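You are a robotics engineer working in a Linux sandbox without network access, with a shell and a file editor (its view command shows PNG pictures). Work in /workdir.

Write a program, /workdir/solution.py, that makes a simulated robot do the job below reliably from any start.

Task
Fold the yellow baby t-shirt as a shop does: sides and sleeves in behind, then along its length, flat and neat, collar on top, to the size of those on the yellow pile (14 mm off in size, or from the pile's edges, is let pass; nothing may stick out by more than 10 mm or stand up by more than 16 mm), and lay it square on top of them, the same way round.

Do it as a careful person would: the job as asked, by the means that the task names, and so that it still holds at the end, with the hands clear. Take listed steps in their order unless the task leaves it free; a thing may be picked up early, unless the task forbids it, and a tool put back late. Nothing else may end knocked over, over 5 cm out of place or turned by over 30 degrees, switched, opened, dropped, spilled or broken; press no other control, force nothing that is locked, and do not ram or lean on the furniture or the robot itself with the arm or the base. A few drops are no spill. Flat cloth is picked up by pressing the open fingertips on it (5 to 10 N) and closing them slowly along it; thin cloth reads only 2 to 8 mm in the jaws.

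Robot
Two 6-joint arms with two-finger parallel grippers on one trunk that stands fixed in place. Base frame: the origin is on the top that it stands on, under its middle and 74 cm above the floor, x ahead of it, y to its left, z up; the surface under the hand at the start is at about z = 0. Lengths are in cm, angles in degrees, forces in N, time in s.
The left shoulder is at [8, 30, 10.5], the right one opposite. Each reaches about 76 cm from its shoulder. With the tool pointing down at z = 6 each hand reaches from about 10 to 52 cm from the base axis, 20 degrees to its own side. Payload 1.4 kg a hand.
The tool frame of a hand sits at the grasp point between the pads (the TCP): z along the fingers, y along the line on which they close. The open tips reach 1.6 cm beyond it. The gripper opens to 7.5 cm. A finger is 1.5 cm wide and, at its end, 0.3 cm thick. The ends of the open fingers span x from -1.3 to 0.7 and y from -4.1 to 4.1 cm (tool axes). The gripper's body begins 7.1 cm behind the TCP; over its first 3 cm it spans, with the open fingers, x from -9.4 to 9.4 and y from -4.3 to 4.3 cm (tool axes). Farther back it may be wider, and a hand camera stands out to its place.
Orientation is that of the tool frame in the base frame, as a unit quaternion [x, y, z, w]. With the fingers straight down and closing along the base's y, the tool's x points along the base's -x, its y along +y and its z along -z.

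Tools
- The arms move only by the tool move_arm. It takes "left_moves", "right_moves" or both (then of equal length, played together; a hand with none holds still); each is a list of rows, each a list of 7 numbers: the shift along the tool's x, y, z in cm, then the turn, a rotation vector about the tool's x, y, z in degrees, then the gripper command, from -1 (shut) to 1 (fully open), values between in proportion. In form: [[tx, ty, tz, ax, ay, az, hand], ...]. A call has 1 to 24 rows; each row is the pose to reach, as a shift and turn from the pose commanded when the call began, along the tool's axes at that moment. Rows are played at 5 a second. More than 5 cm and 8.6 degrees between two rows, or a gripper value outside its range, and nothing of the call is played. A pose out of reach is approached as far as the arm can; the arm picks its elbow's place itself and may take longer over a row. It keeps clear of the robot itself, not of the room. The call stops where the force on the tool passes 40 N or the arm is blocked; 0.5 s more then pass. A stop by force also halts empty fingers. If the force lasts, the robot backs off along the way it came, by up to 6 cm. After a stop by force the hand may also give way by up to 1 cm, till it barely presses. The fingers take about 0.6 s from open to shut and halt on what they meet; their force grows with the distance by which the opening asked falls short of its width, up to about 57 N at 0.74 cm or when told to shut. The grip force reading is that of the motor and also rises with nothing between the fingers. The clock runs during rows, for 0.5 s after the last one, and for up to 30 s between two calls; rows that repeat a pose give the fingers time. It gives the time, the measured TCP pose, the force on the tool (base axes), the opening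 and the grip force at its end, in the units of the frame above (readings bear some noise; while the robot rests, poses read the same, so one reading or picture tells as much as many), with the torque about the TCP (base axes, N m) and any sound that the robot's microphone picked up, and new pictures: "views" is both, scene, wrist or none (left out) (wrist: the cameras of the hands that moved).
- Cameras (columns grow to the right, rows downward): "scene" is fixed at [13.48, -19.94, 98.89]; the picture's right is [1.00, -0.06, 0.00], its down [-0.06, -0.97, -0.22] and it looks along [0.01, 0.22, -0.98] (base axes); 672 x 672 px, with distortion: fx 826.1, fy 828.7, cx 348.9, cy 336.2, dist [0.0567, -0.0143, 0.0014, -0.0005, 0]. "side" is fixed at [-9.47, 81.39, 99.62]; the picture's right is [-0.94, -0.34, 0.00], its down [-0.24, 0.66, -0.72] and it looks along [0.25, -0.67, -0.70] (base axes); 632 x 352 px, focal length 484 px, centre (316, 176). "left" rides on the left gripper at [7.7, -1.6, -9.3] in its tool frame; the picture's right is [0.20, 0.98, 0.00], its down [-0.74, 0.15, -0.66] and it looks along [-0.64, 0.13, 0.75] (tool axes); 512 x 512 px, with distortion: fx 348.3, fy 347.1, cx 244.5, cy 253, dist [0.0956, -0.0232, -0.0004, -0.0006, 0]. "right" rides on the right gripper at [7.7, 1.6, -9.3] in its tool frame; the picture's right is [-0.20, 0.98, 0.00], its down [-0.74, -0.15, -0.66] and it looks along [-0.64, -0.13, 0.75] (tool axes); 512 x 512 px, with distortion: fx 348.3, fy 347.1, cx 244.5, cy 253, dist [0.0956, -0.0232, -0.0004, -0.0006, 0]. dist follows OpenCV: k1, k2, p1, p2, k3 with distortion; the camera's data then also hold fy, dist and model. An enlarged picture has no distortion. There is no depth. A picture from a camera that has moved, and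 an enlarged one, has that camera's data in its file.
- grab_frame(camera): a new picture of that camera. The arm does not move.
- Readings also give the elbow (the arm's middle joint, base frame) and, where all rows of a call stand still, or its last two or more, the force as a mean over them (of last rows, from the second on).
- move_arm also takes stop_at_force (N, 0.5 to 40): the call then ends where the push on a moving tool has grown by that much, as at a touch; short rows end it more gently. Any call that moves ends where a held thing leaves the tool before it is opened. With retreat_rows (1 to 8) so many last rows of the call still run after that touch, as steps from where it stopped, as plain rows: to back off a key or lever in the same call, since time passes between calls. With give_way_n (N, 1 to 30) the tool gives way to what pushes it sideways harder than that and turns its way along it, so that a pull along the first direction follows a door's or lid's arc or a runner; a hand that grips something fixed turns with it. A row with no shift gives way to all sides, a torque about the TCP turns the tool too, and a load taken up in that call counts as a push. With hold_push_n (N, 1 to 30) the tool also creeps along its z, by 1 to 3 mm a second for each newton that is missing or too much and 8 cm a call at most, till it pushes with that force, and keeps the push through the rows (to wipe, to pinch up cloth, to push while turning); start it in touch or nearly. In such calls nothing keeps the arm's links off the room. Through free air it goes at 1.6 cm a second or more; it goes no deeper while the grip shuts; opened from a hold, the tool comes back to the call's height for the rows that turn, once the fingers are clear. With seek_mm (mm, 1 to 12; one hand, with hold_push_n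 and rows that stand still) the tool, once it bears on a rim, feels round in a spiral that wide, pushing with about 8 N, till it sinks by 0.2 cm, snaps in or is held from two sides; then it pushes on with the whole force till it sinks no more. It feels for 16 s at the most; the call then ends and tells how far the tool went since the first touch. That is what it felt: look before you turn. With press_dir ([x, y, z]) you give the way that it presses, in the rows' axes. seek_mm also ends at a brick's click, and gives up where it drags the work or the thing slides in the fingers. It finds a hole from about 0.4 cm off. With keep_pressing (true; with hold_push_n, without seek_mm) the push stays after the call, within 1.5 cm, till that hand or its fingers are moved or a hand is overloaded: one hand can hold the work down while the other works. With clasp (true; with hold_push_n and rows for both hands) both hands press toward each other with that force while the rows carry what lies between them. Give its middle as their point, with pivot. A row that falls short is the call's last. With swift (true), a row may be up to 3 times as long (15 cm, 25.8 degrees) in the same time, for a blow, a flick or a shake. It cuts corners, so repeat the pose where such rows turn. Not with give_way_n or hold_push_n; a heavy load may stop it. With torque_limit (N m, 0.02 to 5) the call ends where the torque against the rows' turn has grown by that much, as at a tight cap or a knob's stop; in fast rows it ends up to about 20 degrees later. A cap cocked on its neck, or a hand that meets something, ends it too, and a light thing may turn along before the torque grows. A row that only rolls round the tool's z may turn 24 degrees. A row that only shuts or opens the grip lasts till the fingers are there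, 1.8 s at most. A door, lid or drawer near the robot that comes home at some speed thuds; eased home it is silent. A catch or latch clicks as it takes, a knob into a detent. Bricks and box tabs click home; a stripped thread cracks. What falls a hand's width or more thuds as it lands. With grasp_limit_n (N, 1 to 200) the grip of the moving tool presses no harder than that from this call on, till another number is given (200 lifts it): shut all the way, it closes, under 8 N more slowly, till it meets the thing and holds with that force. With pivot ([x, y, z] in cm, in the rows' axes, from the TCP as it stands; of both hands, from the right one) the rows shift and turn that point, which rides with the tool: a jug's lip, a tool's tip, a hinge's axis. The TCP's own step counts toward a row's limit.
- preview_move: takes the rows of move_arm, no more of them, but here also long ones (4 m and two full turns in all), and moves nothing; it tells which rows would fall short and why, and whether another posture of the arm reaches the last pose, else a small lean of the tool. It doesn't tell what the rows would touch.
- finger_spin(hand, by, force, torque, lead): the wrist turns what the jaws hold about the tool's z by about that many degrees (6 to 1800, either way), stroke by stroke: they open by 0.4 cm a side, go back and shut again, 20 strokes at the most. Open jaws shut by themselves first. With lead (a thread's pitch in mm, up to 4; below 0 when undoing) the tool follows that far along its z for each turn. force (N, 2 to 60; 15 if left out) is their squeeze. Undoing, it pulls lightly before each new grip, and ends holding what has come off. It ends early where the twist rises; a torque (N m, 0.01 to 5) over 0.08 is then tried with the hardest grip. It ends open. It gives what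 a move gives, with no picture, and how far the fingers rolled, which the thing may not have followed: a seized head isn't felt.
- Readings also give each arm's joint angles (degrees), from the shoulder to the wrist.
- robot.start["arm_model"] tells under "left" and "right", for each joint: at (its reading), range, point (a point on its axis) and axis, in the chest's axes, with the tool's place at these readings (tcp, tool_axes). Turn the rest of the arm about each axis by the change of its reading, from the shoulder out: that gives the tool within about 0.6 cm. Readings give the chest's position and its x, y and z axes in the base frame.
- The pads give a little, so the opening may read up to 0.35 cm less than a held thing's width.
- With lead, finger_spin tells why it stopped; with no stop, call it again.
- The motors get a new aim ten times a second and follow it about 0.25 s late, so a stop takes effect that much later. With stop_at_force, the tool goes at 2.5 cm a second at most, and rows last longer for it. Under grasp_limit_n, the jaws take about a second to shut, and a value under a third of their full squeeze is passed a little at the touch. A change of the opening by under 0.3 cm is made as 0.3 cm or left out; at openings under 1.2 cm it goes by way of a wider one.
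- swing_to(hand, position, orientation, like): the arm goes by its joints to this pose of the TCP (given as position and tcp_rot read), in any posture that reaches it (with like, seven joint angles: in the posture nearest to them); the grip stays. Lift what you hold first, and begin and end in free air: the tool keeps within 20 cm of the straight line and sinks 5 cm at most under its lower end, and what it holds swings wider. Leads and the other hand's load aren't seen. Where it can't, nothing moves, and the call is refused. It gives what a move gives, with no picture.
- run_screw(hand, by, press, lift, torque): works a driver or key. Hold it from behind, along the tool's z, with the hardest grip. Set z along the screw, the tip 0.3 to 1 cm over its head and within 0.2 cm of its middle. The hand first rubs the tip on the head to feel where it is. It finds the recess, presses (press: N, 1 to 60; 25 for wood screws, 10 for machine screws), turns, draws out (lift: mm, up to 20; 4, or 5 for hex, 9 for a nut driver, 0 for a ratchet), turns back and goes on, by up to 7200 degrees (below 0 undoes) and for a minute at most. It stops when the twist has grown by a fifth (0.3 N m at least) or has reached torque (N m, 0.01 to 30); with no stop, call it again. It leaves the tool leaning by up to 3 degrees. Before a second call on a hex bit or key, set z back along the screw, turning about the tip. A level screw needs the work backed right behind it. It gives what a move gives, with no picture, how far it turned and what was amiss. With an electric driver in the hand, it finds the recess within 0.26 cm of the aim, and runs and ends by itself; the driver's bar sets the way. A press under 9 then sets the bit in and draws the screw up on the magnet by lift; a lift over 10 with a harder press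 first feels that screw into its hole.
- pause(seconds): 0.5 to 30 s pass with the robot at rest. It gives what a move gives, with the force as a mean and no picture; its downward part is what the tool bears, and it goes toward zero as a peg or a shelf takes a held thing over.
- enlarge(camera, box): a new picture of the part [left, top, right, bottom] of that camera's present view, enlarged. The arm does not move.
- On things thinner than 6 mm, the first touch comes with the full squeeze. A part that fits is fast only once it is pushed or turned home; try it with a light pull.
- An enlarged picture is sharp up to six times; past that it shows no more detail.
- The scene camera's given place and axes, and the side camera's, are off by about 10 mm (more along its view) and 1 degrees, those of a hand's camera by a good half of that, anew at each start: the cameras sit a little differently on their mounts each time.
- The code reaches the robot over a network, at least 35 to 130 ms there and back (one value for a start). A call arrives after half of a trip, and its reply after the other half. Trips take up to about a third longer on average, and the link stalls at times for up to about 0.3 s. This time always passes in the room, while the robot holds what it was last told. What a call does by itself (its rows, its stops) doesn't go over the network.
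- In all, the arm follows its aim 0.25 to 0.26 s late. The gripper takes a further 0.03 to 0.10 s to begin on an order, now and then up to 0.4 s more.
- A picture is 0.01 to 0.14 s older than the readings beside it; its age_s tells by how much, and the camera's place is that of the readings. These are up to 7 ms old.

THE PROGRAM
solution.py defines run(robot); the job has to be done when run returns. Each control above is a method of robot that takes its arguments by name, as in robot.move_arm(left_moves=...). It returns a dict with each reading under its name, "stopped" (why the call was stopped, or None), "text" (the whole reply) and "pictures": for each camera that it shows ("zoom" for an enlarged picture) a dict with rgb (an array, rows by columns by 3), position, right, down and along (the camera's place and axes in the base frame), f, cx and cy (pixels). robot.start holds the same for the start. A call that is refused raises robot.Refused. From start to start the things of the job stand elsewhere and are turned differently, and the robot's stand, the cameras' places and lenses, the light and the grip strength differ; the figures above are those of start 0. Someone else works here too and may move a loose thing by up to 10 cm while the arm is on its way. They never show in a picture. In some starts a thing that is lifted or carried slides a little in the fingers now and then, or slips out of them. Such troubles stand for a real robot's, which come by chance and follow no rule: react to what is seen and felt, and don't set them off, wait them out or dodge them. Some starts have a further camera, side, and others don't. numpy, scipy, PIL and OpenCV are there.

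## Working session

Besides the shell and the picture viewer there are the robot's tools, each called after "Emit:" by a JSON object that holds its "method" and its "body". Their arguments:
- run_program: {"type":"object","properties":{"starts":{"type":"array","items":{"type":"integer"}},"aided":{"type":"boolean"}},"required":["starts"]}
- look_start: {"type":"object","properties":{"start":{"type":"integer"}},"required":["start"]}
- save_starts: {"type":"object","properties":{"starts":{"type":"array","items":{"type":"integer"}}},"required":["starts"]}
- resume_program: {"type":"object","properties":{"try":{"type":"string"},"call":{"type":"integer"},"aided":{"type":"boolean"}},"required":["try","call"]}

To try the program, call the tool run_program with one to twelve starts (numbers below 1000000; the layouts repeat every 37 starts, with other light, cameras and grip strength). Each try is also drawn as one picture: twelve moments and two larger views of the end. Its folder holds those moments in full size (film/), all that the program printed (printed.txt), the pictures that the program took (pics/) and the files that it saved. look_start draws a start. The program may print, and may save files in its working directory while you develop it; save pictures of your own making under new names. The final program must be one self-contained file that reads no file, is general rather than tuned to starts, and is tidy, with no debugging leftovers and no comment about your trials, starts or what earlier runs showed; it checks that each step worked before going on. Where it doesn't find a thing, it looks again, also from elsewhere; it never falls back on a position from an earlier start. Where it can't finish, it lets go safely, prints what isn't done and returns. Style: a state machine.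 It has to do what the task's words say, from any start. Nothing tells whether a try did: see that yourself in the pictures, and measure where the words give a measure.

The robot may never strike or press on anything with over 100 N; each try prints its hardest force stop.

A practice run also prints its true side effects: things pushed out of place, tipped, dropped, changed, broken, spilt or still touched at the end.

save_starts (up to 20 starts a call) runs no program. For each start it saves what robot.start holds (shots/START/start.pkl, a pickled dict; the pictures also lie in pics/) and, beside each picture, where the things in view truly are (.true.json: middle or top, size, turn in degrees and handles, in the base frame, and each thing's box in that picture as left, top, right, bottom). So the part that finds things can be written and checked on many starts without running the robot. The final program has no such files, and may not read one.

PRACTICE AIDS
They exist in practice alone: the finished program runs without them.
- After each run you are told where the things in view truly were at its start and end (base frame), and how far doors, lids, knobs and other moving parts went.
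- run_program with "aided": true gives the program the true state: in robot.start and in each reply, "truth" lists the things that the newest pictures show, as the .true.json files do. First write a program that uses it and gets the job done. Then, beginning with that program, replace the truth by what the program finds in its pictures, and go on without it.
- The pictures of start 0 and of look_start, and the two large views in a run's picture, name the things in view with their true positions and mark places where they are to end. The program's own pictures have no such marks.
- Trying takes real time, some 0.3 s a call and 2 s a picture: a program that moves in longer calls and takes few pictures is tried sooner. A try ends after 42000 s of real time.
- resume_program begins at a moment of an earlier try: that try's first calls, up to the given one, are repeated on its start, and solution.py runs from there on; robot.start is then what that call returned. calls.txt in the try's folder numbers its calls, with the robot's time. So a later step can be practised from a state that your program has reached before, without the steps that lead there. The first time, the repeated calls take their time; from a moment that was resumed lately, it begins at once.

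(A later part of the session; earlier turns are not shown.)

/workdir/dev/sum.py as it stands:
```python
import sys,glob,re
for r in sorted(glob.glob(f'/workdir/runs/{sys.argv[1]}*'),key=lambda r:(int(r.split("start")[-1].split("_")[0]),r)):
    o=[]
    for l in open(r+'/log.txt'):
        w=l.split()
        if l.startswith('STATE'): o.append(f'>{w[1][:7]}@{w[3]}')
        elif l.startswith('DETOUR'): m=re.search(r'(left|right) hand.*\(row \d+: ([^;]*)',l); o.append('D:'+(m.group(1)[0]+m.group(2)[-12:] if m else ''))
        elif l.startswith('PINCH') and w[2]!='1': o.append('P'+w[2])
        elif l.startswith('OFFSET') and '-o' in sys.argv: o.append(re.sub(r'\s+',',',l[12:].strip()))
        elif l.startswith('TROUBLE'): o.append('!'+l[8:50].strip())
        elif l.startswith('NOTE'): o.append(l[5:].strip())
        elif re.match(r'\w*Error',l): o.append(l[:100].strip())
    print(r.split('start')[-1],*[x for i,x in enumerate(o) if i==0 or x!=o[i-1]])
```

```bash
cd /workdir; cat src/vision.py; cat dev/j.py dev/k.py tmp/stub.py
```

```text
from motion import *

# ---------------------------------------------------------------- pictures

UNSEEN, TABLE, CLOTH, OTHER_THING, GREY = range(5)
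FINGER_POINT = np.array([.6, .15, 1.6])
SIGHTED_POINT = np.array([-.18, 0, -.12])
USUAL_ERRORS = np.array([.7, .7, .7, 3.5, 1.3, 1.3, .15, .15, .15])
CLOTH_HEIGHT = .4


def colour_labels(rgb):
    """Sort pixels by their hue, with the wood of the table as the colour reference."""
    smooth = cv2.GaussianBlur(rgb.astype(np.float32), (0, 0), 1)
    red, green, blue = np.log(smooth + 4).transpose(2, 0, 1)
    cold, warm = green - red, green - blue
    dim = smooth.max(2) < .42 * np.percentile(smooth.max(2), 75)
    off_wood = cold + .45 * warm + .075
    wood = ~dim & (cold < -.1) & (warm > .1) & (warm < .55) & (np.abs(off_wood) < .13)
    wood_warm = .3
    if wood.mean() > .05:
        off_wood, wood_warm = off_wood - np.median(off_wood[wood]), np.median(warm[wood])
    labels = np.full(cold.shape, OTHER_THING, np.uint8)
    labels[(warm > .05) & (off_wood > -.08) & ((off_wood < .065) | (cold < -.14))] = TABLE
    labels[(np.hypot(cold, warm) < .13) | dim] = GREY
    labels[(warm > .37 + wood_warm / 2) & (off_wood > .1) & (cold < -.06) & (smooth.max(2) > 30)] = CLOTH
    return labels


class View:
    """A picture with its camera."""

    def __init__(self, picture):
        self.rgb, self.position = picture["rgb"], np.array(picture["position"], float)
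        self.axes = np.array([picture["right"], picture["down"], picture["along"]], float)
        self.lens = np.array([[picture["f"], 0, picture["cx"]], [0, picture.get("fy", picture["f"]), picture["cy"]],
                              [0, 0, 1]], float)
        self.dist = np.array(picture.get("dist", np.zeros(5)), float)
        self.labels = colour_labels(self.rgb)

    def moved(self, change, pivot=None):
        """The view with its camera shifted (cm) and turned (degrees) about a point."""
        other, turn = copy.copy(self), Rotation.from_rotvec(change[3:], degrees=True)
        pivot = self.position if pivot is None else pivot
        other.position, other.axes = pivot + turn.apply(self.position - pivot) + change[:3], turn.apply(self.axes)
        return other

    def blank(self, frame, half, height):
        """Leave out what a box standing on the table covers in the picture."""
        steps = np.linspace(-1, 1, 9)
        across, along, up = (a.ravel() for a in np.meshgrid(steps * half[0], steps * half[1], (0, height)))
        points = np.c_[frame.point(across, along), up]
        points = points[(points - self.position) @ self.axes[2] > 2]
        if len(points):
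            hull = cv2.convexHull(np.clip(self.pixels(points), -2000, 2000).astype(np.int32))
            cv2.fillConvexPoly(self.labels, hull, GREY)
        return self

    def blank_balls(self, centres, radii):
        for centre, radius in zip(centres, radii):
            depth = (centre - self.position) @ self.axes[2]
            if depth > radius:
                cv2.circle(self.labels, np.clip(self.pixels(centre), -5000, 5000).astype(int).tolist(),
                           int(self.lens[0, 0] * radius / depth), GREY, -1)

    def sees(self, points):
        pixels = self.pixels(points)
        return np.all((pixels > 0) & (pixels < self.rgb.shape[1::-1]))

    def pixels(self, points):
        local = (points - self.position) @ self.axes.T
        flat = local[..., :2] / np.maximum(local[..., 2:], 1e-3)
        square = np.minimum((flat ** 2).sum(-1, keepdims=True), 2)
        flat = flat * (1 + self.dist[0] * square + self.dist[1] * square ** 2)
        return flat * np.diag(self.lens)[:2] + self.lens[:2, 2]

    def rays(self, pixels):
        flat = cv2.undistortPoints(np.array(pixels, float).reshape(-1, 1, 2), self.lens, self.dist)[:, 0]
        return np.c_[flat, np.ones(len(flat))]

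    def ground(self, rays, height):
        """Where rays meet a level plane."""
        rays = rays @ self.axes
        return self.position[:2] + rays[:, :2] * (height - self.position[2]) / np.minimum(rays[:, 2:], -.05)


def footprint():
    """Points and outward normals on the outlines of the robot's pole foot and arm plates."""
    marks = [(*at(5.2 * way - [.1, 0], .6), *way) for way in heading(np.arange(-110, 111, 10))]
    for sign in (1, -1):
        for end in (9.96, -9.96):
            marks += [(6 + x, sign * 30 + end, .2, 0, np.sign(end)) for x in np.linspace(-2.5, 2.5, 9)]
            marks += [(6 + 3.4 * x, sign * 30 + share * end, .2, x, 0)
                      for x in (1, -1) for share in np.linspace(.55, .9, 6)]
    marks = np.array(marks)
    return marks[:, :3], np.c_[marks[:, 3:], np.zeros(len(marks))]


class Calibration:
    """The scene camera's true place, told by where the robot's own feet show in its picture."""

    def __init__(self, picture):
        given = View(picture)
        grey = ndimage.binary_closing(given.labels == GREY, iterations=4, border_value=1)
        self.gap = np.where(grey, .5 - ndimage.distance_transform_edt(grey), ndimage.distance_transform_edt(~grey) - .5)
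        marks, normals = footprint()
        shifts = np.stack(np.meshgrid(*[np.arange(-6, 6.1, .3)] * 2, [0]), -1).reshape(-1, 1, 3)

        def on_edge(view, points):
            return (self.gaps(view, points + .8 * normals) > 0) & (self.gaps(view, points - .8 * normals) < 0)

        self.change = np.r_[shifts[np.argmax(on_edge(given, marks - shifts).sum(1)), 0], 0, 0, 0]
        for _ in range(3):
            shown = marks[on_edge(given.moved(self.change), marks)]
            self.change = optimize.least_squares(lambda change: np.r_[
                np.arcsinh(self.gaps(given.moved(change), shown)) / 2, change / [1.2, 1.2, 3, 1.2, 1.2, 1.2]],
                self.change).x

    def gaps(self, view, points):
        """Pixels from the edge of something grey, below zero on it."""
        pixels = np.moveaxis(view.pixels(points)[..., ::-1], -1, 0)
        return ndimage.map_coordinates(self.gap, pixels, order=1)

    def view(self, picture):
        return View(picture).moved(self.change)


def sighted_tip(view, empty, tip, fingers):
    """The point of the shut fingers in a scene picture: the foremost pixels that are darker than without the hand."""
    expected = view.pixels(tip)
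    way = unit(expected - view.pixels(tip - fingers))
    now, before = (cv2.GaussianBlur(v.rgb[..., 0].astype(np.float32), (0, 0), .6) for v in (view, empty))
    dark = np.argwhere(ndimage.binary_opening(now < .55 * before))[:, ::-1]
    dark = dark[np.linalg.norm(dark - expected, axis=1) < 50]
    if len(dark) < 50:
        return None
    behind = (dark @ way).max() - dark @ way
    point = dark[behind < 1].mean(0)
    middle = dark[(behind < 5) & (np.linalg.norm(dark - point, axis=1) < 16)].mean(0)
    return middle + way * ((point - middle) @ way)


def arm_errors(model, view, joints, pixels):
    """The errors of an arm that best explain where its fingertips were sighted, and how many sightings agree."""
    def misses(errors):
        tips, rotations = model.with_errors(errors).forward(joints)
        return (view.pixels(tips + rotations.apply(SIGHTED_POINT)) - pixels) / 2

    errors = optimize.least_squares(lambda e: np.r_[np.arcsinh(misses(e).ravel()), e / USUAL_ERRORS], np.zeros(9)).x
    return errors, np.sum(np.linalg.norm(misses(errors), axis=1) < 3)


def fingertip_pixel(view, expected):
    """The point of the dark finger that reaches up into a wrist picture near the expected pixel."""
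    left, top = np.maximum(np.round(expected).astype(int) - [45, 45], 0)
    patch = cv2.GaussianBlur(view.rgb[top:top + 130, left:left + 90].max(2), (0, 0), 1)
    dark = patch < (np.percentile(patch[:40], 30) + np.percentile(patch[90:], 15)) / 2
    parts = ndimage.label(dark)[0]
    rows, columns = np.nonzero(parts == np.argmax(np.bincount(parts[-1], minlength=2)[1:]) + 1)
    if len(rows) < 400 or rows.min() < 3:
        return None
    return np.array([left + columns[rows <= rows.min() + 2].mean(), top + rows.min()])


def mount_error(view, position, rotation, opening):
    """How far a wrist camera sits from its given place, in its own axes, told by the fingertips."""
    tips = position + rotation.apply((FINGER_POINT + [0, opening / 2, 0]) * [[1, 1, 1], [1, -1, 1]])
    seen = [fingertip_pixel(view, pixel) for pixel in view.pixels(tips)] if view.sees(tips) else [None]
    if any(pixel is None for pixel in seen):
        return None
    fit = optimize.least_squares(lambda shift: np.r_[
        (view.pixels(tips - shift @ view.axes) - seen).ravel() / 2, shift / .6], np.zeros(3))
    return fit.x if fit.cost < 15 else None


# ---------------------------------------------------------------- the table from above

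CELL = .2
GRID = np.stack(np.meshgrid(np.arange(-8, 64, CELL), np.arange(-68, 68, CELL), indexing="ij"), -1)


def cells(points):
    return np.moveaxis((np.asarray(points)[..., :2] - GRID[0, 0]) / CELL, -1, 0)


def look_up(grid, points, order=0):
    return ndimage.map_coordinates(grid, cells(points), order=order, mode="nearest")


def disc(radius):
    return cv2.getStructuringElement(cv2.MORPH_ELLIPSE, (2 * round(radius / CELL) + 1,) * 2)


def grown(mask, radius):
    return cv2.dilate(mask.astype(np.uint8), disc(radius)) > 0


def shrunk(mask, radius):
    return ~grown(~mask, radius)


class Map:
    """Labels and colours on a level plane; each view fills in what is still hidden."""

    def __init__(self, views, height=CLOTH_HEIGHT):
        self.height, self.labels = height, np.full(GRID.shape[:2], UNSEEN, np.uint8)
        self.rgb, self.view = np.zeros((*GRID.shape[:2], 3), np.uint8), views[0]
        for view in views:
            self.add(view)

    def add(self, view):
        points = np.dstack([GRID, np.full(GRID.shape[:2], self.height)])
        pixels = view.pixels(points).astype(np.float32)
        labels = cv2.remap(view.labels, pixels, None, cv2.INTER_NEAREST)
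        labels[np.linalg.norm(GRID - view.position[:2], axis=-1) > 2.2 * (view.position[2] - self.height)] = UNSEEN
        hidden = grown(shrunk(np.isin(self.labels, (UNSEEN, GREY)), 2.5), 3)
        fill = (self.labels == UNSEEN) | (hidden & ~np.isin(labels, (UNSEEN, GREY)))
        self.labels[fill] = labels[fill]
        self.rgb[fill] = cv2.remap(view.rgb, pixels, None, cv2.INTER_LINEAR)[fill]

    def far_edge(self):
        """How far ahead the table is seen to end; endless where the picture ends first."""
        middle = self.labels[:, np.abs(GRID[0, :, 1]) < 20]
        seen, top = (middle != UNSEEN).mean(1), np.isin(middle, (TABLE, CLOTH)).mean(1)
        beyond = (GRID[:, 0, 0] > 35) & (seen > .2) & (top < .3 * seen)
        return GRID[np.argmax(beyond), 0, 0] if beyond.any() else np.inf

    def shapes(self):
        """The pieces of yellow cloth, largest first; a print on them counts as cloth."""
        cloth = grown(shrunk(self.labels == CLOTH, .2), .2)
        plain = grown(shrunk((self.labels == TABLE) & ~grown(cloth, .2), .4), .6)
        if not cloth.any():
            return []
        plain |= self.rgb.max(2) < .6 * np.median(self.rgb.max(2)[cloth])
        parts, count = ndimage.label(~plain & ~cloth)
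        small = np.bincount(parts.ravel()) * CELL ** 2 < 70
        prints = small[parts] & shrunk(grown(cloth, 4), 4)
        parts, count = ndimage.label(ndimage.binary_fill_holes(cloth | grown(shrunk(prints, .2), .4) & ~plain))
        areas = np.bincount(parts.ravel()) * CELL ** 2
        return [Shape(parts == i, self) for i in np.argsort(-areas[1:]) + 1 if areas[i] > 60]


class Shape:
    """One piece of cloth on a map."""

    def __init__(self, mask, table):
        self.mask, self.map = mask, table
        self.area, self.centre = mask.sum() * CELL ** 2, GRID[mask].mean(0)
        self.gap = cv2.GaussianBlur(CELL * np.where(mask, .5 - ndimage.distance_transform_edt(mask),
                                                    ndimage.distance_transform_edt(~mask) - .5), (0, 0), 1)
        contour = max(cv2.findContours(mask.astype(np.uint8), cv2.RETR_EXTERNAL, cv2.CHAIN_APPROX_NONE)[0], key=len)
        ring = ndimage.gaussian_filter1d(GRID[contour[:, 0, 1], contour[:, 0, 0]], 1.5, axis=0, mode="wrap")
        along = np.r_[0, np.cumsum(np.linalg.norm(np.diff(ring, axis=0), axis=1))]
        ring = np.array([np.interp(np.arange(0, along[-1], .25), along, column) for column in ring.T]).T
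        tangent = bearing(np.roll(ring, -2, 0) - np.roll(ring, 2, 0))
        self.outward = heading(tangent - 90)
        self.outline = ring + CELL / 2 * self.outward
        self.hidden = grown(shrunk(np.isin(table.labels, (UNSEEN, GREY)) & ~mask, .6), 1.2)
        self.seen = ~look_up(self.hidden, self.outline)

    def gaps(self, points):
        """Distance outside the outline; below zero inside."""
        return look_up(self.gap, points, 1)

    def farthest(self, direction):
        return self.outline[np.argmax(self.outline @ direction)]

    def edge(self, start, direction):
        """Where a line from inside leaves the cloth."""
        line = start + np.arange(0, 30, .05)[:, None] * direction
        inside = np.flatnonzero(self.gaps(line) < 0)
        return line[inside[-1] if len(inside) else 0]

    def reach(self, frame, sign, low, high):
        """How far out the cloth goes to one side of a frame, between two places along it."""
        across, along = frame.local(self.outline).T
        return (sign * across[(along > low) & (along < high)]).max(initial=0)

    def box(self, angle, spread):
        """The middle and the half sizes of the tightest box round the cloth, turned up to spread from an angle."""
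        frames = [Frame(self.centre, angle + turn) for turn in np.arange(-spread, spread + .1, .5)]
        low, high = np.percentile([frame.local(self.outline) for frame in frames], (2, 98), axis=1)
        best = np.argmin((np.maximum(high - low - 2 * PILE_HALF + 2.5, 0) ** 2).sum(1))
        outline = frames[best].local(self.outline)
        return frames[best].shifted(*(outline.min(0) + outline.max(0)) / 2), np.ptp(outline, axis=0) / 2

    def top(self):
        """The top of a stack, without the sides that the camera sees below it."""
        eye = self.map.view.position
        foot = GRID + (eye[:2] - GRID) * (self.map.height - 1) / (eye[2] - 1)
        mask = self.mask & look_up(self.mask | self.hidden, foot)
        return Shape(mask, self.map) if mask.sum() > .3 * self.mask.sum() else self

    def print_frame(self):
        """Where the print shows, and which way is up by it: the duck sits above blue waves."""
        red, green, blue = np.log(self.map.rgb + 4.).transpose(2, 0, 1)
        spots = shrunk(self.mask, .4) & (green > np.median(green[self.mask]) - .5)
        pale = spots & (green - blue < .45 * np.median((green - blue)[self.mask]))
        white = shrunk(pale & (green > np.median(green[self.mask]) + .08), .2)
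        waves = pale & (green < np.median(green[self.mask]) + .05) & (red - green < .04) & ~grown(white, .6)
        if white.sum() * CELL ** 2 < .5:
< truncated lines 302-328 >
...pots = (ring[(i + 2 * step) % len(ring)] + runs[..., None] * end
                             + (depths + skew * (runs - 1.3))[..., None] * inward)
                    profile = look_up(shade, spots, 1)
                    dips = np.minimum(profile[:, :-8], profile[:, 8:]) - profile[:, 4:-4]
                    valley = max(valley, np.percentile(dips, 25, axis=0).max())
                score = ((.2 + min(valley / .06, 1)) * (min(self.straight_run(i, -step), 8) / 8) ** 2
                         * (1 if self.straight_run(i, step) < 9 else .3) * (1 if abs(end @ side) < .6 else .3))
                found.append((score, ring[i], end, side))
        return found

    def both_cuffs(self, frame, slack=1.5):
        """The likeliest cuff on each side of a frame, within about slack of the widest place; its left one first."""
        found, pair = self.cuffs(), []
        if not found:
            raise Trouble("the shirt shows no corner")
        for sign in (1, -1):
            widest = (sign * frame.local(self.outline)[:, 0]).max()
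            pair.append(max(found, key=lambda c: (c[0] + .1) * np.exp((sign * frame.local(c[1])[0] - widest) / slack)))
        return pair

    def fresh_pairs(self):
        """Pairs of one of the two ends along y and another corner, the left one first; chance varies their order."""
        ends, pairs = self.both_cuffs(Frame(self.centre, 0)), []
        line = Frame(ends[0][1], bearing(ends[1][1] - ends[0][1]))
        for corner in self.cuffs():
            apart = [distance(corner[1], end[1]) for end in ends]
            for end, span in zip(ends, apart):
                if min(apart) > 10 and span > 16:
                    worth = np.log(corner[0] + .2) + abs(line.local(corner[1])[0]) / 5 + min(span, 34) / 6
                    pairs.append((worth + np.random.uniform(0, 1.5), sorted((corner, end), key=lambda c: -c[1][1])))
        return [pair for _, pair in sorted(pairs, key=lambda p: -p[0])][:3] or [ends]


# ---------------------------------------------------------------- fitting outlines

class Pattern:
    """A symmetric outline, from named edges of its left half that run from the hem to the collar."""

    def __init__(self, *edges):
        points, normals, names = [], [], []
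        for name, start, end in edges:
            count = max(2, round(distance(start, end) / .8))
            points += list(np.linspace(start, end, 2 * count + 1)[1::2])
            normals += [heading(bearing(np.subtract(end, start)) - 90)] * count
            names += [name] * count
        self.points, self.normals = (np.vstack([half, np.multiply(half, [-1, 1])]) for half in (points, normals))
        self.names = np.array(names * 2)

    def misses(self, shape, frame):
        """How far each point of the pattern lies outside the cloth."""
        return shape.gaps(frame.point(*self.points.T))

    def fit(self, shape, angles=np.arange(0, 360, 10), trusted=None, side=0, stretch=0):
        """The frame in which the pattern, or its trusted edges, best matches the cloth; it may stretch by a share."""
        use = np.isin(self.names, trusted or self.names) & (side * self.points[:, 0] >= -5)
        points, normals = self.points[use], self.normals[use]
        shifts = np.stack(np.meshgrid(*[np.arange(-12, 12.1, 1.2)] * 2), -1).reshape(-1, 1, 2)
        trials = []
        for angle in angles:
            frame = Frame(shape.centre, angle)
            frame = Frame(frame.point(*-self.points.mean(0)), angle)
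            outer, inner = (frame.point(*(points + depth * normals)[::2].T) + shifts for depth in (1, -1))
            miss = np.abs(look_up(shape.gap, outer) - 1) + np.abs(look_up(shape.gap, inner) + 1)
            cost = np.where(look_up(shape.hidden, outer), 2, np.minimum(miss, 4)).mean(1)
            trials.append((cost.min(), *(frame.origin + shifts[np.argmin(cost), 0]), angle, 0, 0))

        def misses(pose):
            spots = Frame(pose[:2], pose[2]).point(*(points * (1 + stretch * np.tanh(pose[3:]))).T)
            return np.r_[np.where(look_up(shape.hidden, spots), .6, shape.gaps(spots)),
                         (pose - guess) / [30, 30, 30, 2, 2]]

        fits = []
        for _, *guess in sorted(trials)[:3]:
            pose = np.array(guess)
            for scale in (1, .4):
                fit = optimize.least_squares(misses, pose, loss="cauchy", f_scale=scale, x_scale=[1, 1, 4, 1, 1])
                pose = fit.x
            fits.append((fit.cost, *pose))
        x, y, angle = min(fits)[1:4]
        return Frame((x, y), angle)

    def share(self, shape, frame, names=None, side=0, within=1.3):
        """The share of the visible points of some edges that lie on the outline."""
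        use = np.isin(self.names, names or self.names) & (side * self.points[:, 0] >= 0)
        use &= ~look_up(shape.hidden, frame.point(*self.points.T))
        return np.mean(np.abs(self.misses(shape, frame)[use]) < within) if use.any() else 0


def register(view, tip, shape, reach, search):
    """Lay a wrist view over a shape: the corrected view, its shift at the fingertips, and how well it fits."""
    height = shape.map.height
    cloth = ndimage.binary_fill_holes(cv2.morphologyEx((view.labels == CLOTH).astype(np.uint8), cv2.MORPH_OPEN,
                                                       np.ones((5, 5), np.uint8)))
    bare = cv2.erode(((view.labels != GREY) & ~cloth).astype(np.uint8), np.ones((7, 7), np.uint8)) > 0
    edge = cloth & ~ndimage.binary_erosion(cloth, border_value=1) & ndimage.binary_dilation(bare, iterations=7)
    lattice = np.zeros_like(cloth)
    lattice[4::9, 4::9] = True

    def rays_of(mask, every=1):
        pixels = np.argwhere(mask)[::every, ::-1]
        rays = view.rays(pixels) if len(pixels) else np.zeros((0, 3))
        return rays[np.linalg.norm(view.ground(rays, height) - tip[:2], axis=1) < reach]

    edges, inside, outside = rays_of(edge, 3), rays_of(cloth & lattice), rays_of(bare & lattice)
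    if len(edges) < 20:
        return view, np.zeros(2), 0
    shifts = np.stack(np.meshgrid(*[np.arange(-search, search + .1, .5)] * 2), -1).reshape(-1, 1, 2)
    cost = .01 * (shifts[:, 0] ** 2).sum(1) / search
    for rays, low, high, sign in ((edges, -1.5, 1.5, 1), (inside, 0, 1.5, 1), (outside, -1.5, 0, 1)):
        if len(rays):
            spots = view.ground(rays, height) + shifts
            miss = np.abs(np.clip(look_up(shape.gap, spots), low, high))
            cost = cost + np.where(look_up(shape.hidden, spots), .4 * (low < 0 < high), miss).mean(1)
    change = np.r_[shifts[np.argmin(cost), 0], 0, 0, 0, 0]
    guess, spread = change.copy(), np.array([1, 1, .4, 3, 3, 3])
    edges = edges[~look_up(shape.hidden, view.moved(change, tip).ground(edges, height))]
    if len(edges) < 20:
        return view, np.zeros(2), 0
    weights = np.sqrt(40 / len(edges))

    def misses(change):
        return shape.gaps(view.moved(change, tip).ground(edges, height))

    for scale in (.8, .3):
        change = optimize.least_squares(lambda c: np.r_[
            weights * np.sign(misses(c)) * np.sqrt(np.log1p((misses(c) / scale) ** 2)), (c - guess) / spread],
            change, x_scale=spread).x
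    return view.moved(change, tip), change[:2], np.mean(np.abs(misses(change)) < .4)
"""dev harness round src/job.py"""
import sys,os,time,pickle,traceback; sys.path[:0]=['/workdir/src','/workdir/dev']
from job import *
import job,hands,vision
from h import variant,startno,Proxy,A
class DJ(Job):
    def __init__(s,robot,state=None):
        s.f=open('log.txt','w',buffering=1); s.t0=time.time(); s.n=0; s.keep=[]
        if not state: Job.__init__(s,Proxy(robot)); return
        s.robot=Proxy(robot); d=pickle.load(open(state if state[0]=='/' else '/workdir/runs/'+state+'.pkl','rb')); s.robot.calls=d.pop('calls'); s.robot.truth=d.pop('truth'); s.astray=set(); s.__dict__.update(d)
        for k,v in dict(doubtful=False,tucks=0,layings=1,fresh_starts=0,flared=None,half_length=8.9,fold_order=HANDS,sides_folded=0,strokes=0,just_spread=False,pile_moved=False,stacked=False,visits=Counter(),troubles=Counter(),top=None).items(): s.__dict__.setdefault(k,v)
        if 'farthest' not in d: s.farthest=FARTHEST_X+10*(s.home is not None and s.home.up[0]<0)
        if 'model' not in d:
            st=pickle.load(open(f'/workdir/shots/{startno()}/start.pkl','rb')); s.model={h:Arm(st['arm_model'][h],A(st['chest position'])) for h in HANDS}; s.arm=dict(s.model); s.pile_view=None; s.toward_robot=s.home.up[0]<0
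    def log(s,*a): print(*a,file=s.f)
    def save(s,name):
        d={k:v for k,v in s.__dict__.items() if k not in('f','robot','t0','keep','watch')}; d['reading']={k:v for k,v in s.reading.items() if k!='pictures'}
        pickle.dump(dict(d,calls=s.robot.calls,truth=s.robot.truth),open(name+'.pkl','wb'))
    def plan(s,paths):
        t=time.process_time(); p=super().plan(paths); s.last=p; return p
    def play(s,plan,*a,**k):
        if plan.done==0: s.log(f'  plan cost={plan.cost:.0f} clash={plan.clash:.1f}')
        super().play(plan,*a,**k)
    def send(s,nodes,**k):
        try: super().send(nodes,**k)
        finally:
            s.log(f"  #{s.robot.calls} t={s.reading['time_s']:.0f} w={time.time()-s.t0:.0f}",*[f"|{h[0]} {s.tip(h).round(1)} d={(s.tip(h)-s.aim[h][:3]).round(1)} {s.aim[h][3:].round()} o={s.opening(h)} f={s.reading[h+'_force'][2]}" for h in nodes])
    def rejoined(s,nodes): s.log('DETOUR',[l[:150] for l in s.reading['text'].split('\n') if 'reach' in l]); return super().rejoined(nodes)
    def pinch(s,grips):
        c=s.robot.calls
        try: super().pinch(grips)
        finally: s.log('PINCH calls',s.robot.calls-c,*[(h[0],s.opening(h)) for h in grips])
    def offset(s,h,shape):
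        o=super().offset(h,shape); s.log('OFFSET',h,o.round(2)); return o*getattr(s,'trust',1)
    def things(s): t=s.robot.truth; return [] if not t else t['things'] if isinstance(t,dict) else t
    top=None
    def find_pile(s):
        super().find_pile(); P=[x for x in s.things() if x['name'].startswith('folded')]; s.top=next((Frame(x['centre'][:2],x['yaw']+90) for x in P if x['centre'][2]>4),None); s.log('PILE',s.pile.origin.round(1),round(s.pile.angle%360),*[(x['centre'],x['yaw']+90) for x in P if x['centre'][2]>4])
    def find_shirt(s,*a,**k):
        sh=super().find_shirt(*a,**k); s.n+=1; v=sh.map.view; c=s.place.point(0,17) if s.place else sh.centre; s.picture(f'p{s.n:02d}',v,Frame(*((c,0) if sh.area>400 or s.shape is None or sh.map.height<1 else (sh.centre,0))),26 if sh.map.height<1 else 15,sh.map.height,sh)
        x=[x for x in s.things() if x['name'].startswith('yellow baby')]; s.log('SHIRT',s.n,round(sh.area),*[f"top={t['top_z']} z={t['centre'][2]} open={t['lies_open']}" for t in x]); return sh
    def picture(s,name,v,F,half,z,sh=None,n=420):
        U,L=np.meshgrid(np.linspace(half,-half,n),np.linspace(half,-half,n),indexing='ij'); im=cv2.remap(v.rgb,v.pixels(np.dstack([F.point(L,U),np.full(U.shape,z)])).astype(np.float32),None,cv2.INTER_CUBIC)
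        if sh is not None:
            for l in ((half-F.local(sh.outline[::4]))*n/2/half).astype(int): cv2.circle(im,tuple(int(x) for x in l),0,(255,0,0),-1)
        cv2.imwrite(name+'.jpg',im[...,::-1])
    def report(s,name):
        s.park(); s.n+=1; s.picture(f'p{s.n:02d}',s.scene(),Frame(s.pile.origin,0),15,7.6)
        T=s.things(); x=[x for x in T if x['name'].startswith('yellow baby')]; P=[p for p in T if p['name'].startswith('folded') and p['centre'][2]>4]
        F=Frame(P[0]['centre'][:2],P[0]['yaw']+90) if P else s.top or s.pile
        if x: s.log('NOTE',name,'top',x[0]['top_z'],'mid',F.local(x[0]['centre'][:2]).round(1),'neck',F.local(x[0]['neck'][:2]).round(1),'c',*[str(F.local(c[:2]).round(1).tolist()).replace(' ','') for c in x[0]['corners']],'P' if P else 'p',F.local(s.pile.origin).round(1),round(wrap(s.pile.angle-F.angle)),*[str(F.local(p['centre'][:2]).round(1).tolist()).replace(' ','') for p in T if name=='end' and p['name'].startswith('folded') and p['centre'][2]<4])
    def finish(s): s.loaded and s.report('end'); return super().finish()
    def smooth(s): s.report('laid'); return super().smooth()
    def square_up(s): s.report('square'); return super().square_up()
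    def overlook(s,p):
        v=super().overlook(p); s.n+=1; cv2.imwrite(f'p{s.n:02d}.jpg',v.rgb[...,::-1]); s.log('OVER',np.round(p),v.position.round(1)); return v
    def recal(s): s.park(); s.calibration=Calibration(s.robot.grab_frame(camera='scene')['pictures']['scene'])
    def side(s,name,c,half=25):
        try: v=View(s.robot.grab_frame(camera='side')['pictures']['side'])
        except Exception: return
        m=v.pixels(A(c,float)); r=min(170,half*v.lens[0,0]/distance(c,v.position)); m=np.clip(m,r,A(v.rgb.shape[1::-1])-r)
        cv2.imwrite(name+'.jpg',cv2.resize(s.robot.enlarge(camera='side',box=[int(x) for x in(*(m-r),*(m+r))])['pictures']['zoom']['rgb'],(500,500))[...,::-1])
    def drive(s,first='learn_arms',until=None,limit=30):
        state=getattr(s,first)
        for k in range(limit):
            name=s.name=state.__name__; s.log('STATE',name,'call',s.robot.calls); s.save(f'{name}_{s.robot.calls}')
            if name==until or (until and name in until.split()) or sum(s.troubles.values())>4: break
            state=s.step(state)
            if state is None: break
    watch={}; name=""
    def snap(s,hands,half=16):
        c=np.mean([s.tip(h) for h in hands],0); s.n+=1
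        if len(hands)==1:
            h=next(iter(hands)); cv2.imwrite(f'p{s.n:02d}.jpg',s.robot.grab_frame(camera=h)['pictures'][h]['rgb'][...,::-1]); s.n+=1
        s.side(f'p{s.n:02d}',[c[0],c[1],max(c[2]-6,2)],half)
    def let_go(s,plan,opening=2):
        W=s.watch.get(s.name,())
        for i in W:
            if 0<=i<len(plan.marks)-3: s.play(plan,i); s.snap(plan.nodes)
        s.play(plan,-3)
        if -3 in W: s.snap(plan.nodes)
        s.shift({h:(0,0,0) for h in plan.nodes},opening=opening)
        if -2 in W: s.snap(plan.nodes)
        s.play(plan)
        if -1 in W: s.snap(plan.nodes)
    def rest(s):
        try: s.go({h:[Stop((40,30*SIDE[h],16),90,HOLD,(0,0))] for h in HANDS})
        except Trouble: pass
"""flip study"""
from j import *
class Done(Exception): pass
class K(DJ):
    def snap(s,hands,half=14):
        c=np.mean([s.tip(h) for h in hands],0)
        s.n+=1; s.picture(f'p{s.n:02d}',s.scene(),Frame(c[:2],0),13,c[2])
        if s.stop_at is not None and s.last.done>=s.last.marks[s.stop_at]: raise Done
    stop_at=None
    def wr(s,hands=HANDS):
        for h in hands:
            v=View(s.robot.grab_frame(camera=h)['pictures'][h]); m=np.clip(v.pixels(s.tip(h)).astype(int),150,362)
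            s.n+=1; cv2.imwrite(f'p{s.n:02d}.jpg',v.rgb[m[1]-150:m[1]+150,m[0]-150:m[0]+150,::-1])
import sys; sys.path.insert(0,'/workdir/dev')
from j import *
def run(robot):
    b=DJ(robot)
    try: b.drive(limit=64); b.save(f'end_{b.robot.calls}')
    except Exception: b.log(traceback.format_exc()); print('CRASH')
    b.rest()
```

```bash
cd /workdir; cat dev/fin.py; cat dev/after.py; python3 dev/sum.py 116 | sed -E 's/>look_ov@[0-9]+//g; s/>check_[sl]@[0-9]+//g' | grep -A12 start31 | cut -c1-700 | head -30; python3 dev/fin.py 116
```

```text
import sys,glob,os,cv2,numpy as np,re
# fin.py RUN : packet before the flip, and the shirt after smoothing
T=[[],[]]; s=int(os.environ.get('S',215))
for r in sorted(glob.glob(f'/workdir/runs/{sys.argv[1]}*'),key=lambda r:int(r.split("start")[-1].split("_")[0])):
    n=0; pk=sq=None; st=''
    for l in open(r+'/log.txt'):
        w=l.split()
        if l.startswith('STATE'): st=w[1]
        if l.startswith('SHIRT'): n=int(w[1]); pk=n if st=='stack' else pk
        if l.startswith('OVER') or re.match('NOTE (laid|square|end)',l): n+=1
        if l.startswith('NOTE square'): sq=n
    if sq:
        for row,k in zip(T,(pk,sq)):
            im=cv2.resize(cv2.imread(f'{r}/p{k:02d}.jpg')[35:-35,35:-35],(s,s),interpolation=cv2.INTER_AREA); cv2.putText(im,f'{r.split("start")[-1]}p{k}',(3,16),0,.5,(0,0,255),2); row.append(im)
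cv2.imwrite('/workdir/tmp/a.jpg',np.vstack([np.hstack(t) for t in T]),[1,92])
import sys,glob,os,cv2,numpy as np
# after.py RUN state [before] : the look after each run of a state
T=[]; s=int(os.environ.get('S',230))
for r in sorted(glob.glob(f'/workdir/runs/{sys.argv[1]}*'),key=lambda r:(int(r.split("start")[-1].split("_")[0]),r)):
    want=False; last=None
    for l in open(r+'/log.txt'):
        w=l.split()
        if l.startswith('STATE') and w[1]==sys.argv[2]: want=w[3]
        if l.startswith('SHIRT'):
            if want:
                for n in ([last] if len(sys.argv)>3 else [])+[int(w[1])]:
                    im=cv2.resize(cv2.imread(f'{r}/p{n:02d}.jpg'),(s,s),interpolation=cv2.INTER_AREA); cv2.putText(im,f'{r.split("start")[-1]}p{n}@{want}',(3,16),0,.5,(0,0,255),2); T.append(im)
            want=False; last=int(w[1])
c=min(len(T),int(os.environ.get('C',6))); T+=[0*T[0]]*(-len(T)%c)
cv2.imwrite('/workdir/tmp/a.jpg',np.vstack([np.hstack(T[i:i+c]) for i in range(0,len(T),c)]),[1,92])
```

View /workdir/tmp/a.jpg

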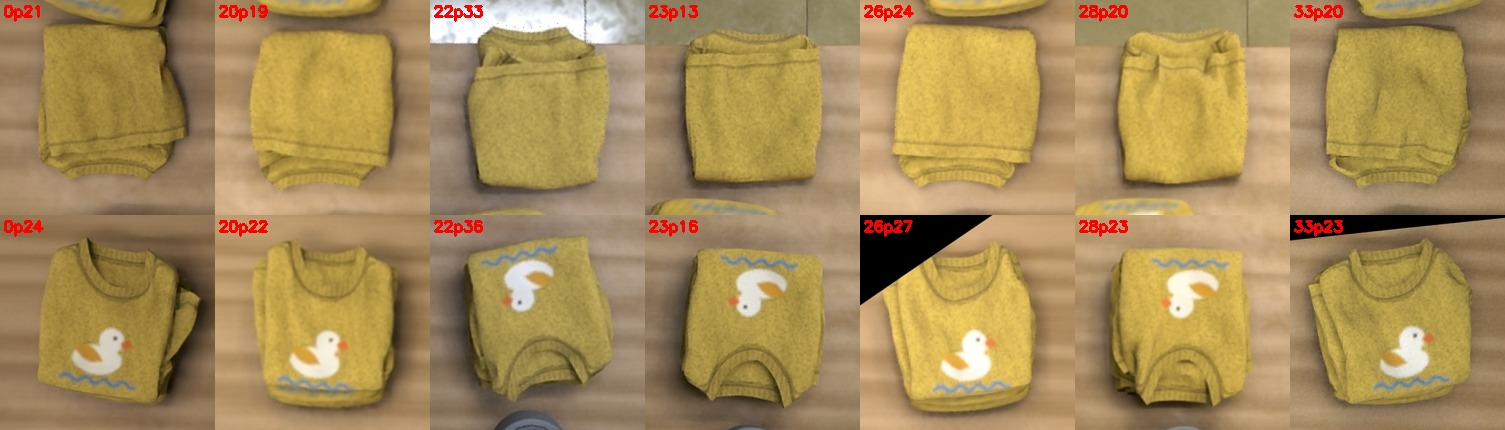

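```bash
cd /workdir; grep -vE '^  (plan|#)|^REG|^OFFSET|^OVER' runs/116_start31/log.txt | cut -c1-170 | head -70; cat dev/seq.py | head -20
```

```text
STATE learn_arms call 0
NOTE cal l 9 12
NOTE cal r 8 12
STATE survey call 52
PILE [ 30.5 -23.9] 352 ([30.5, -24.1, 5.0], -9.0)
PILE [ 30.  -31.5] 1 ([29.6, -31.5, 5.0], 1.0)
STATE survey call 60
PILE [ 30.  -31.4] 2 ([29.6, -31.5, 5.0], 1.0)
STATE look_over call 65
SHIRT 4 324 top=5.2 z=1.7 open=0.35
STATE spread call 66
STATE look_over call 68
SHIRT 5 333 top=5.0 z=1.4 open=0.36
STATE spread call 70
PINCH calls 1 ('l', 0.22) ('r', 0.22)
STATE look_over call 79
SHIRT 6 616 top=2.8 z=0.6 open=0.65
NOTE rect 0.97 [0.5 1. ]
STATE turn_over call 81
PINCH calls 1 ('l', 0.16) ('r', 0.16)
STATE look_over call 90
SHIRT 7 863 top=3.7 z=0.5 open=0.9
NOTE flat [1. 1. 1. 1.] [16.2 16.4] 863
STATE draw_sleeves call 92
STATE look_over call 95
SHIRT 8 872 top=2.2 z=0.4 open=0.9
NOTE flat [1. 1. 1. 1.] [20.1 16.8] 872
STATE draw_sleeves call 97
STATE look_over call 100
SHIRT 9 867 top=2.2 z=0.4 open=0.9
NOTE flat [1. 1. 1. 1.] [20.7 17.1] 867
STATE turn_over call 102
DETOUR ["right hand out of reach, approached as far as the arm can: row 4 (row 4: the arm would meet the robot's body; short by 0.9 cm and 6.0 degrees)"]
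DETOUR ["right hand out of reach, approached as far as the arm can: row 1 (row 1: the arm would meet the robot's body; short by 0.7 cm and 4.0 degrees)"]
DETOUR ["right hand out of reach, approached as far as the arm can: row 1 (row 1: the arm would meet the robot's body; short by 0.5 cm and 4.0 degrees)"]
TROUBLE stopped in row 2 (right hand): the arm was blocked (arm near the robot's body); the commanded pose is now the measured one
STATE look_over call 111
SHIRT 10 874 top=2.2 z=0.4 open=0.9
NOTE flat [1. 1. 1. 1.] [20.6 17.3] 874
STATE draw_sleeves call 115
STATE look_over call 118
SHIRT 11 871 top=2.3 z=0.4 open=0.91
NOTE flat [1. 1. 1. 1.] [20.5 18.3] 871
STATE draw_sleeves call 120
STATE look_over call 123
SHIRT 13 869 top=2.3 z=0.4 open=0.91
NOTE flat [1. 1. 1. 1.] [20.5 17.6] 869
STATE fold_side call 126
TROUBLE no clear path for the arms
STATE check_sides call 131
SHIRT 15 863 top=2.3 z=0.4 open=0.91
STATE look_over call 134
SHIRT 17 869 top=2.3 z=0.4 open=0.91
NOTE flat [1. 1. 1. 1.] [20.6 17.6] 869
STATE fold_side call 137
TROUBLE no clear path for the arms
STATE check_sides call 142
SHIRT 18 863 top=2.3 z=0.4 open=0.91
STATE look_over call 144
SHIRT 19 869 top=2.3 z=0.4 open=0.91
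NOTE flat [1. 1. 1. 1.] [20.6 17.6] 869
STATE fold_side call 145
TROUBLE no clear path for the arms
STATE check_sides call 150
SHIRT 20 863 top=2.3 z=0.4 open=0.91
STATE look_over call 152
SHIRT 21 868 top=2.3 z=0.4 open=0.91
NOTE flat [1. 1. 1. 1.] [20.6 17.6] 868
STATE fold_side call 153
TROUBLE no clear path for the arms
import sys,glob,os,cv2,numpy as np,re
# seq.py RUN starts states : the first look in each of these states, cropped alike
T=[]; s=int(os.environ.get('S',190)); states=sys.argv[3].split(',')
for k in sys.argv[2].split(','):
    r=f'/workdir/runs/{sys.argv[1]}_start{k}'; got={}; st=''
    for l in open(r+'/log.txt'):
        w=l.split()
        if l.startswith('STATE'): st=w[1]
        if l.startswith('SHIRT'): got.setdefault(st,[]).append(int(w[1]))
    for st in states:
        nm,i=(st.split(':')+['0'])[:2]; n=got[nm][int(i)]; im=cv2.imread(f'{r}/p{n:02d}.jpg')
        im=im[35:-35,35:-35] if nm in('press','turn_packet','stack') else im[30:-60,45:-45]
        im=cv2.resize(im,(s,s),interpolation=cv2.INTER_AREA); cv2.putText(im,f'{k}{nm[:6]}',(3,14),0,.5,(0,0,255),2); T.append(im)
c=int(os.environ.get('C',8)); T+=[0*T[0]]*(-len(T)%c)
cv2.imwrite('/workdir/tmp/a.jpg',np.vstack([np.hstack(T[i:i+c]) for i in range(0,len(T),c)]),[1,92])
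```

```bash
cd /workdir; cat dev/grid.py; python3 dev/grid.py 116 31:6-13; awk '/STATE turn_over call 102/,/STATE look_over call 111/' runs/116_start31/log.txt | cut -c1-220 | head -24; ls runs/116_start31 | tr '\n' ' ' | cut -c1-900
```

```text
import sys,glob,os,cv2,numpy as np
# grid.py RUN start:first-last ... : chosen looks
T=[]; s=int(os.environ.get('S',250))
for a in sys.argv[2:]:
    k,r=a.split(':'); 
    for part in r.split(','):
        lo,hi=(part.split('-')+[part])[:2] if '-' in part else (part,part)
        for i in range(int(lo),int(hi)+1):
            f=f'/workdir/runs/{sys.argv[1]}_start{k}/p{i:02d}.jpg'
            im=cv2.resize(cv2.imread(f),(s,s),interpolation=cv2.INTER_AREA) if os.path.exists(f) else np.zeros((s,s,3),np.uint8)
            cv2.putText(im,f'{k}p{i}',(3,16),0,.55,(0,0,255),2); T.append(im)
c=min(len(T),int(os.environ.get('C',6))); T+=[0*T[0]]*(-len(T)%c)
cv2.imwrite('/workdir/tmp/a.jpg',np.vstack([np.hstack(T[i:i+c]) for i in range(0,len(T),c)]),[1,92])
STATE turn_over call 102
  plan cost=69 clash=-1.2
  #103 t=227 w=1230 |l [15.2  9.4  2.4] d=[0.1 0.  0.2] [-96.   0.   0.] o=3.94 f=1.3 |r [13.1 -9.3  2.2] d=[ 0. -0.  0.] [99. -8. 32.] o=4.0 f=0.2
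REG left [0.2 0.4] 1.0
OFFSET left [-0.22 -0.38]
REG right [ 0.4 -1. ] 0.9
OFFSET right [-0.4   0.97]
  plan cost=76 clash=-0.2
DETOUR ["right hand out of reach, approached as far as the arm can: row 4 (row 4: the arm would meet the robot's body; short by 0.9 cm and 6.0 degrees)"]
DETOUR ["right hand out of reach, approached as far as the arm can: row 1 (row 1: the arm would meet the robot's body; short by 0.7 cm and 4.0 degrees)"]
DETOUR ["right hand out of reach, approached as far as the arm can: row 1 (row 1: the arm would meet the robot's body; short by 0.5 cm and 4.0 degrees)"]
  #108 t=233 w=1299 |l [14.8  9.2  0.5] d=[0. 0. 0.] [-96.   0.  -1.] o=3.94 f=0.3 |r [12.7 -8.3  1. ] d=[0. 0. 0.] [89. -3. 34.] o=4.0 f=-0.1
TROUBLE stopped in row 2 (right hand): the arm was blocked (arm near the robot's body); the commanded pose is now the measured one
  #109 t=234 w=1323 |l [14.8  9.2  0.5] d=[-0.  0. -0.] [-96.   0.  -1.] o=2.46 f=1.4 |r [12.7 -8.3  1. ] d=[ 0.  0. -0.] [89. -3. 34.] o=2.5 f=-0.6
  #110 t=235 w=1341 |l [14.8  9.3  1.2] d=[ 0.   0.1 -0.3] [-96.   0.  -1.] o=2.46 f=-2.1 |r [12.7 -9.8  1.9] d=[-0.1 -0.1 -0.1] [89. -3. 34.] o=2.5 f=-1.2
  #111 t=236 w=1344 |l [14.9  9.2  5.2] d=[ 0.1 -0.  -0.3] [-96.   0.  -1.] o=2.46 f=-2.1 |r [12.8 -9.6  5.7] d=[-0.   0.1 -0.3] [89. -3. 34.] o=2.5 f=-2.0
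STATE look_over call 111
calls.txt check_sides_131.pkl check_sides_142.pkl check_sides_150.pkl draw_sleeves_115.pkl draw_sleeves_120.pkl draw_sleeves_92.pkl draw_sleeves_97.pkl end_158.pkl film film.png fold_side_126.pkl fold_side_137.pkl fold_side_145.pkl fold_side_153.pkl learn_arms_0.pkl log.txt look_over_100.pkl look_over_111.pkl look_over_118.pkl look_over_123.pkl look_over_134.pkl look_over_144.pkl look_over_152.pkl look_over_65.pkl look_over_68.pkl look_over_79.pkl look_over_90.pkl look_over_95.pkl p01.jpg p02.jpg p03.jpg p04.jpg p05.jpg p06.jpg p07.jpg p08.jpg p09.jpg p10.jpg p11.jpg p12.jpg p13.jpg p14.jpg p15.jpg p16.jpg p17.jpg p18.jpg p19.jpg p20.jpg p21.jpg pics printed.txt solution.py spread_66.pkl spread_70.pkl start_over_158.pkl survey_52.pkl survey_60.pkl turn_over_102.pkl turn_over_81.pkl 
```

View /workdir/tmp/a.jpg

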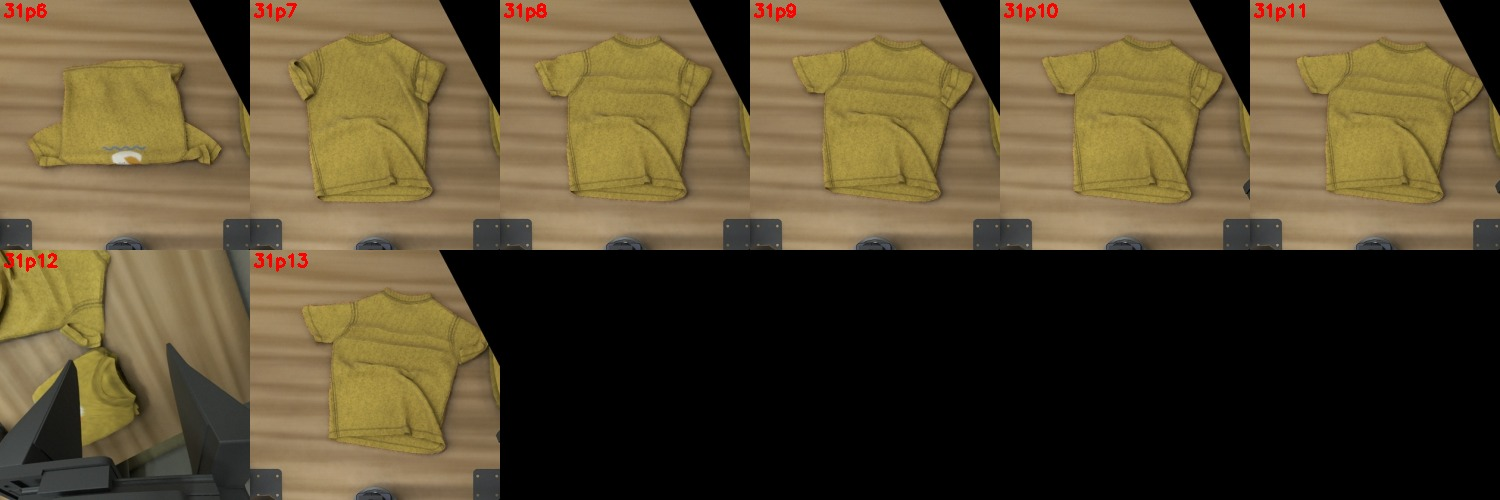

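```bash
cd /workdir; for k in 0 20 22 23 26 28 33; do echo -n "$k: "; grep -E '^NOTE [lr] |^NOTE K|^STATE tuck' runs/116_start$k/log.txt | sed -E 's/NOTE //; s/STATE tuck_hem call [0-9]+/T/' | tr -s ' ' | tr '\n' ' ' | cut -c1-420; echo; done; S=205 C=7 python3 - <<'E'
import cv2,numpy as np
T=[[],[],[]]
for k in (0,20,22,23,26,28,33):
    r=f'/workdir/runs/116_start{k}'; got={}; st=''
    for l in open(r+'/log.txt'):
        w=l.split()
        if l.startswith('STATE'): st=w[1]
        if l.startswith('SHIRT'): got.setdefault(st,[]).append(int(w[1]))
    for row,nm in zip(T,('fold_length','press','turn_packet')):
        im=cv2.imread(f'{r}/p{got[nm][0]:02d}.jpg'); im=im[35:-35,35:-35] if nm!='fold_length' else im[45:-65,55:-55]
        im=cv2.resize(im,(215,215),interpolation=cv2.INTER_AREA); cv2.putText(im,str(k),(3,14),0,.5,(0,0,255),2); row.append(im)
cv2.imwrite('/workdir/tmp/a.jpg',np.vstack([np.hstack(t) for t in T]),[1,92])
E
```

```text
0: r [5.5 6.4 6.8 7.9 7.9] r [7.5 7.8 7.9 7.9 7.9] l [9.7 8.3 6.3 7.8 8.2] T r [6.4 6.9 7.1 7.7 7.9] l [5.6 6.6 7.2 7.5 7.7] K [15.7 17.8] 4 K [17.2 17.9] 5 K [17.1 18.1] 94 K [17.2 18.4] 182 K [17.2 16.8] 177 

20: l [8.8 8.1 7.8 8.2 8.4] l [7.4 7.1 7. 7.4 7.7] r [7.2 7.1 7.1 7.4 7.4] K [15.8 17.8] -3 K [16.5 18. ] -1 K [16.6 18.5] -92 K [16.5 18.5] -182 K [16.6 17.9] -182 K [16.8 18. ] -180 K [16.7 18. ] -180 

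22: r [7.1 7. 7.2 7.8 7.9] r [7. 6.9 6.8 7.2 7.3] l [10.3 10.4 6.6 7. 7.1] T r [6.8 6.7 6.8 7.1 7.3] l [6.8 6.6 6.9 7. 7. ] K [14.9 17.1] -2 K [16. 18.7] -1 K [16.2 19.4] 0 K [16.1 19.3] 2 K [16.2 19.1] -1 K [16.2 19.2] -1 

23: r [6.8 6.9 6.8 7.3 7.1] r [6.9 7.1 7.1 7.5 7.5] l [6.9 7. 7.2 7.6 7.8] K [15.4 17.2] 0 K [16. 16.9] -3 K [16. 17.6] -1 K [16. 17.6] 0 

26: l [7. 7.1 7.5 8. 8.1] l [6.7 6.9 7.2 7.6 7.8] r [6.7 6.9 6.9 7.2 7.4] K [15.7 18. ] -3 K [16.6 18.5] -2 K [16.9 18.6] -94 K [16.7 18.9] -184 K [16.9 18.5] -182 

28: l [10.4 9.8 7.5 8.3 8.4] T l [6.7 7.2 7.6 8.1 8. ] l [6.3 6.6 6.9 7.2 7. ] r [6.3 6.7 7.1 7.8 8.1] K [15.2 17.4] 0 K [15.4 17.8] -2 K [15.2 17.8] 0 K [15.2 17.8] 0 K [15.1 17.8] 3 K [15.1 17.8] 3 

33: l [6.7 6.9 7.5 8.4 8.5] l [6.6 7. 7.6 8.4 8.5] r [6.6 7. 7.1 7.4 7.6] K [17.2 17.9] 6 K [17.7 18.4] 5 K [17.3 18.8] 88 K [16.9 18.6] 182 K [17. 18.] 183 
```

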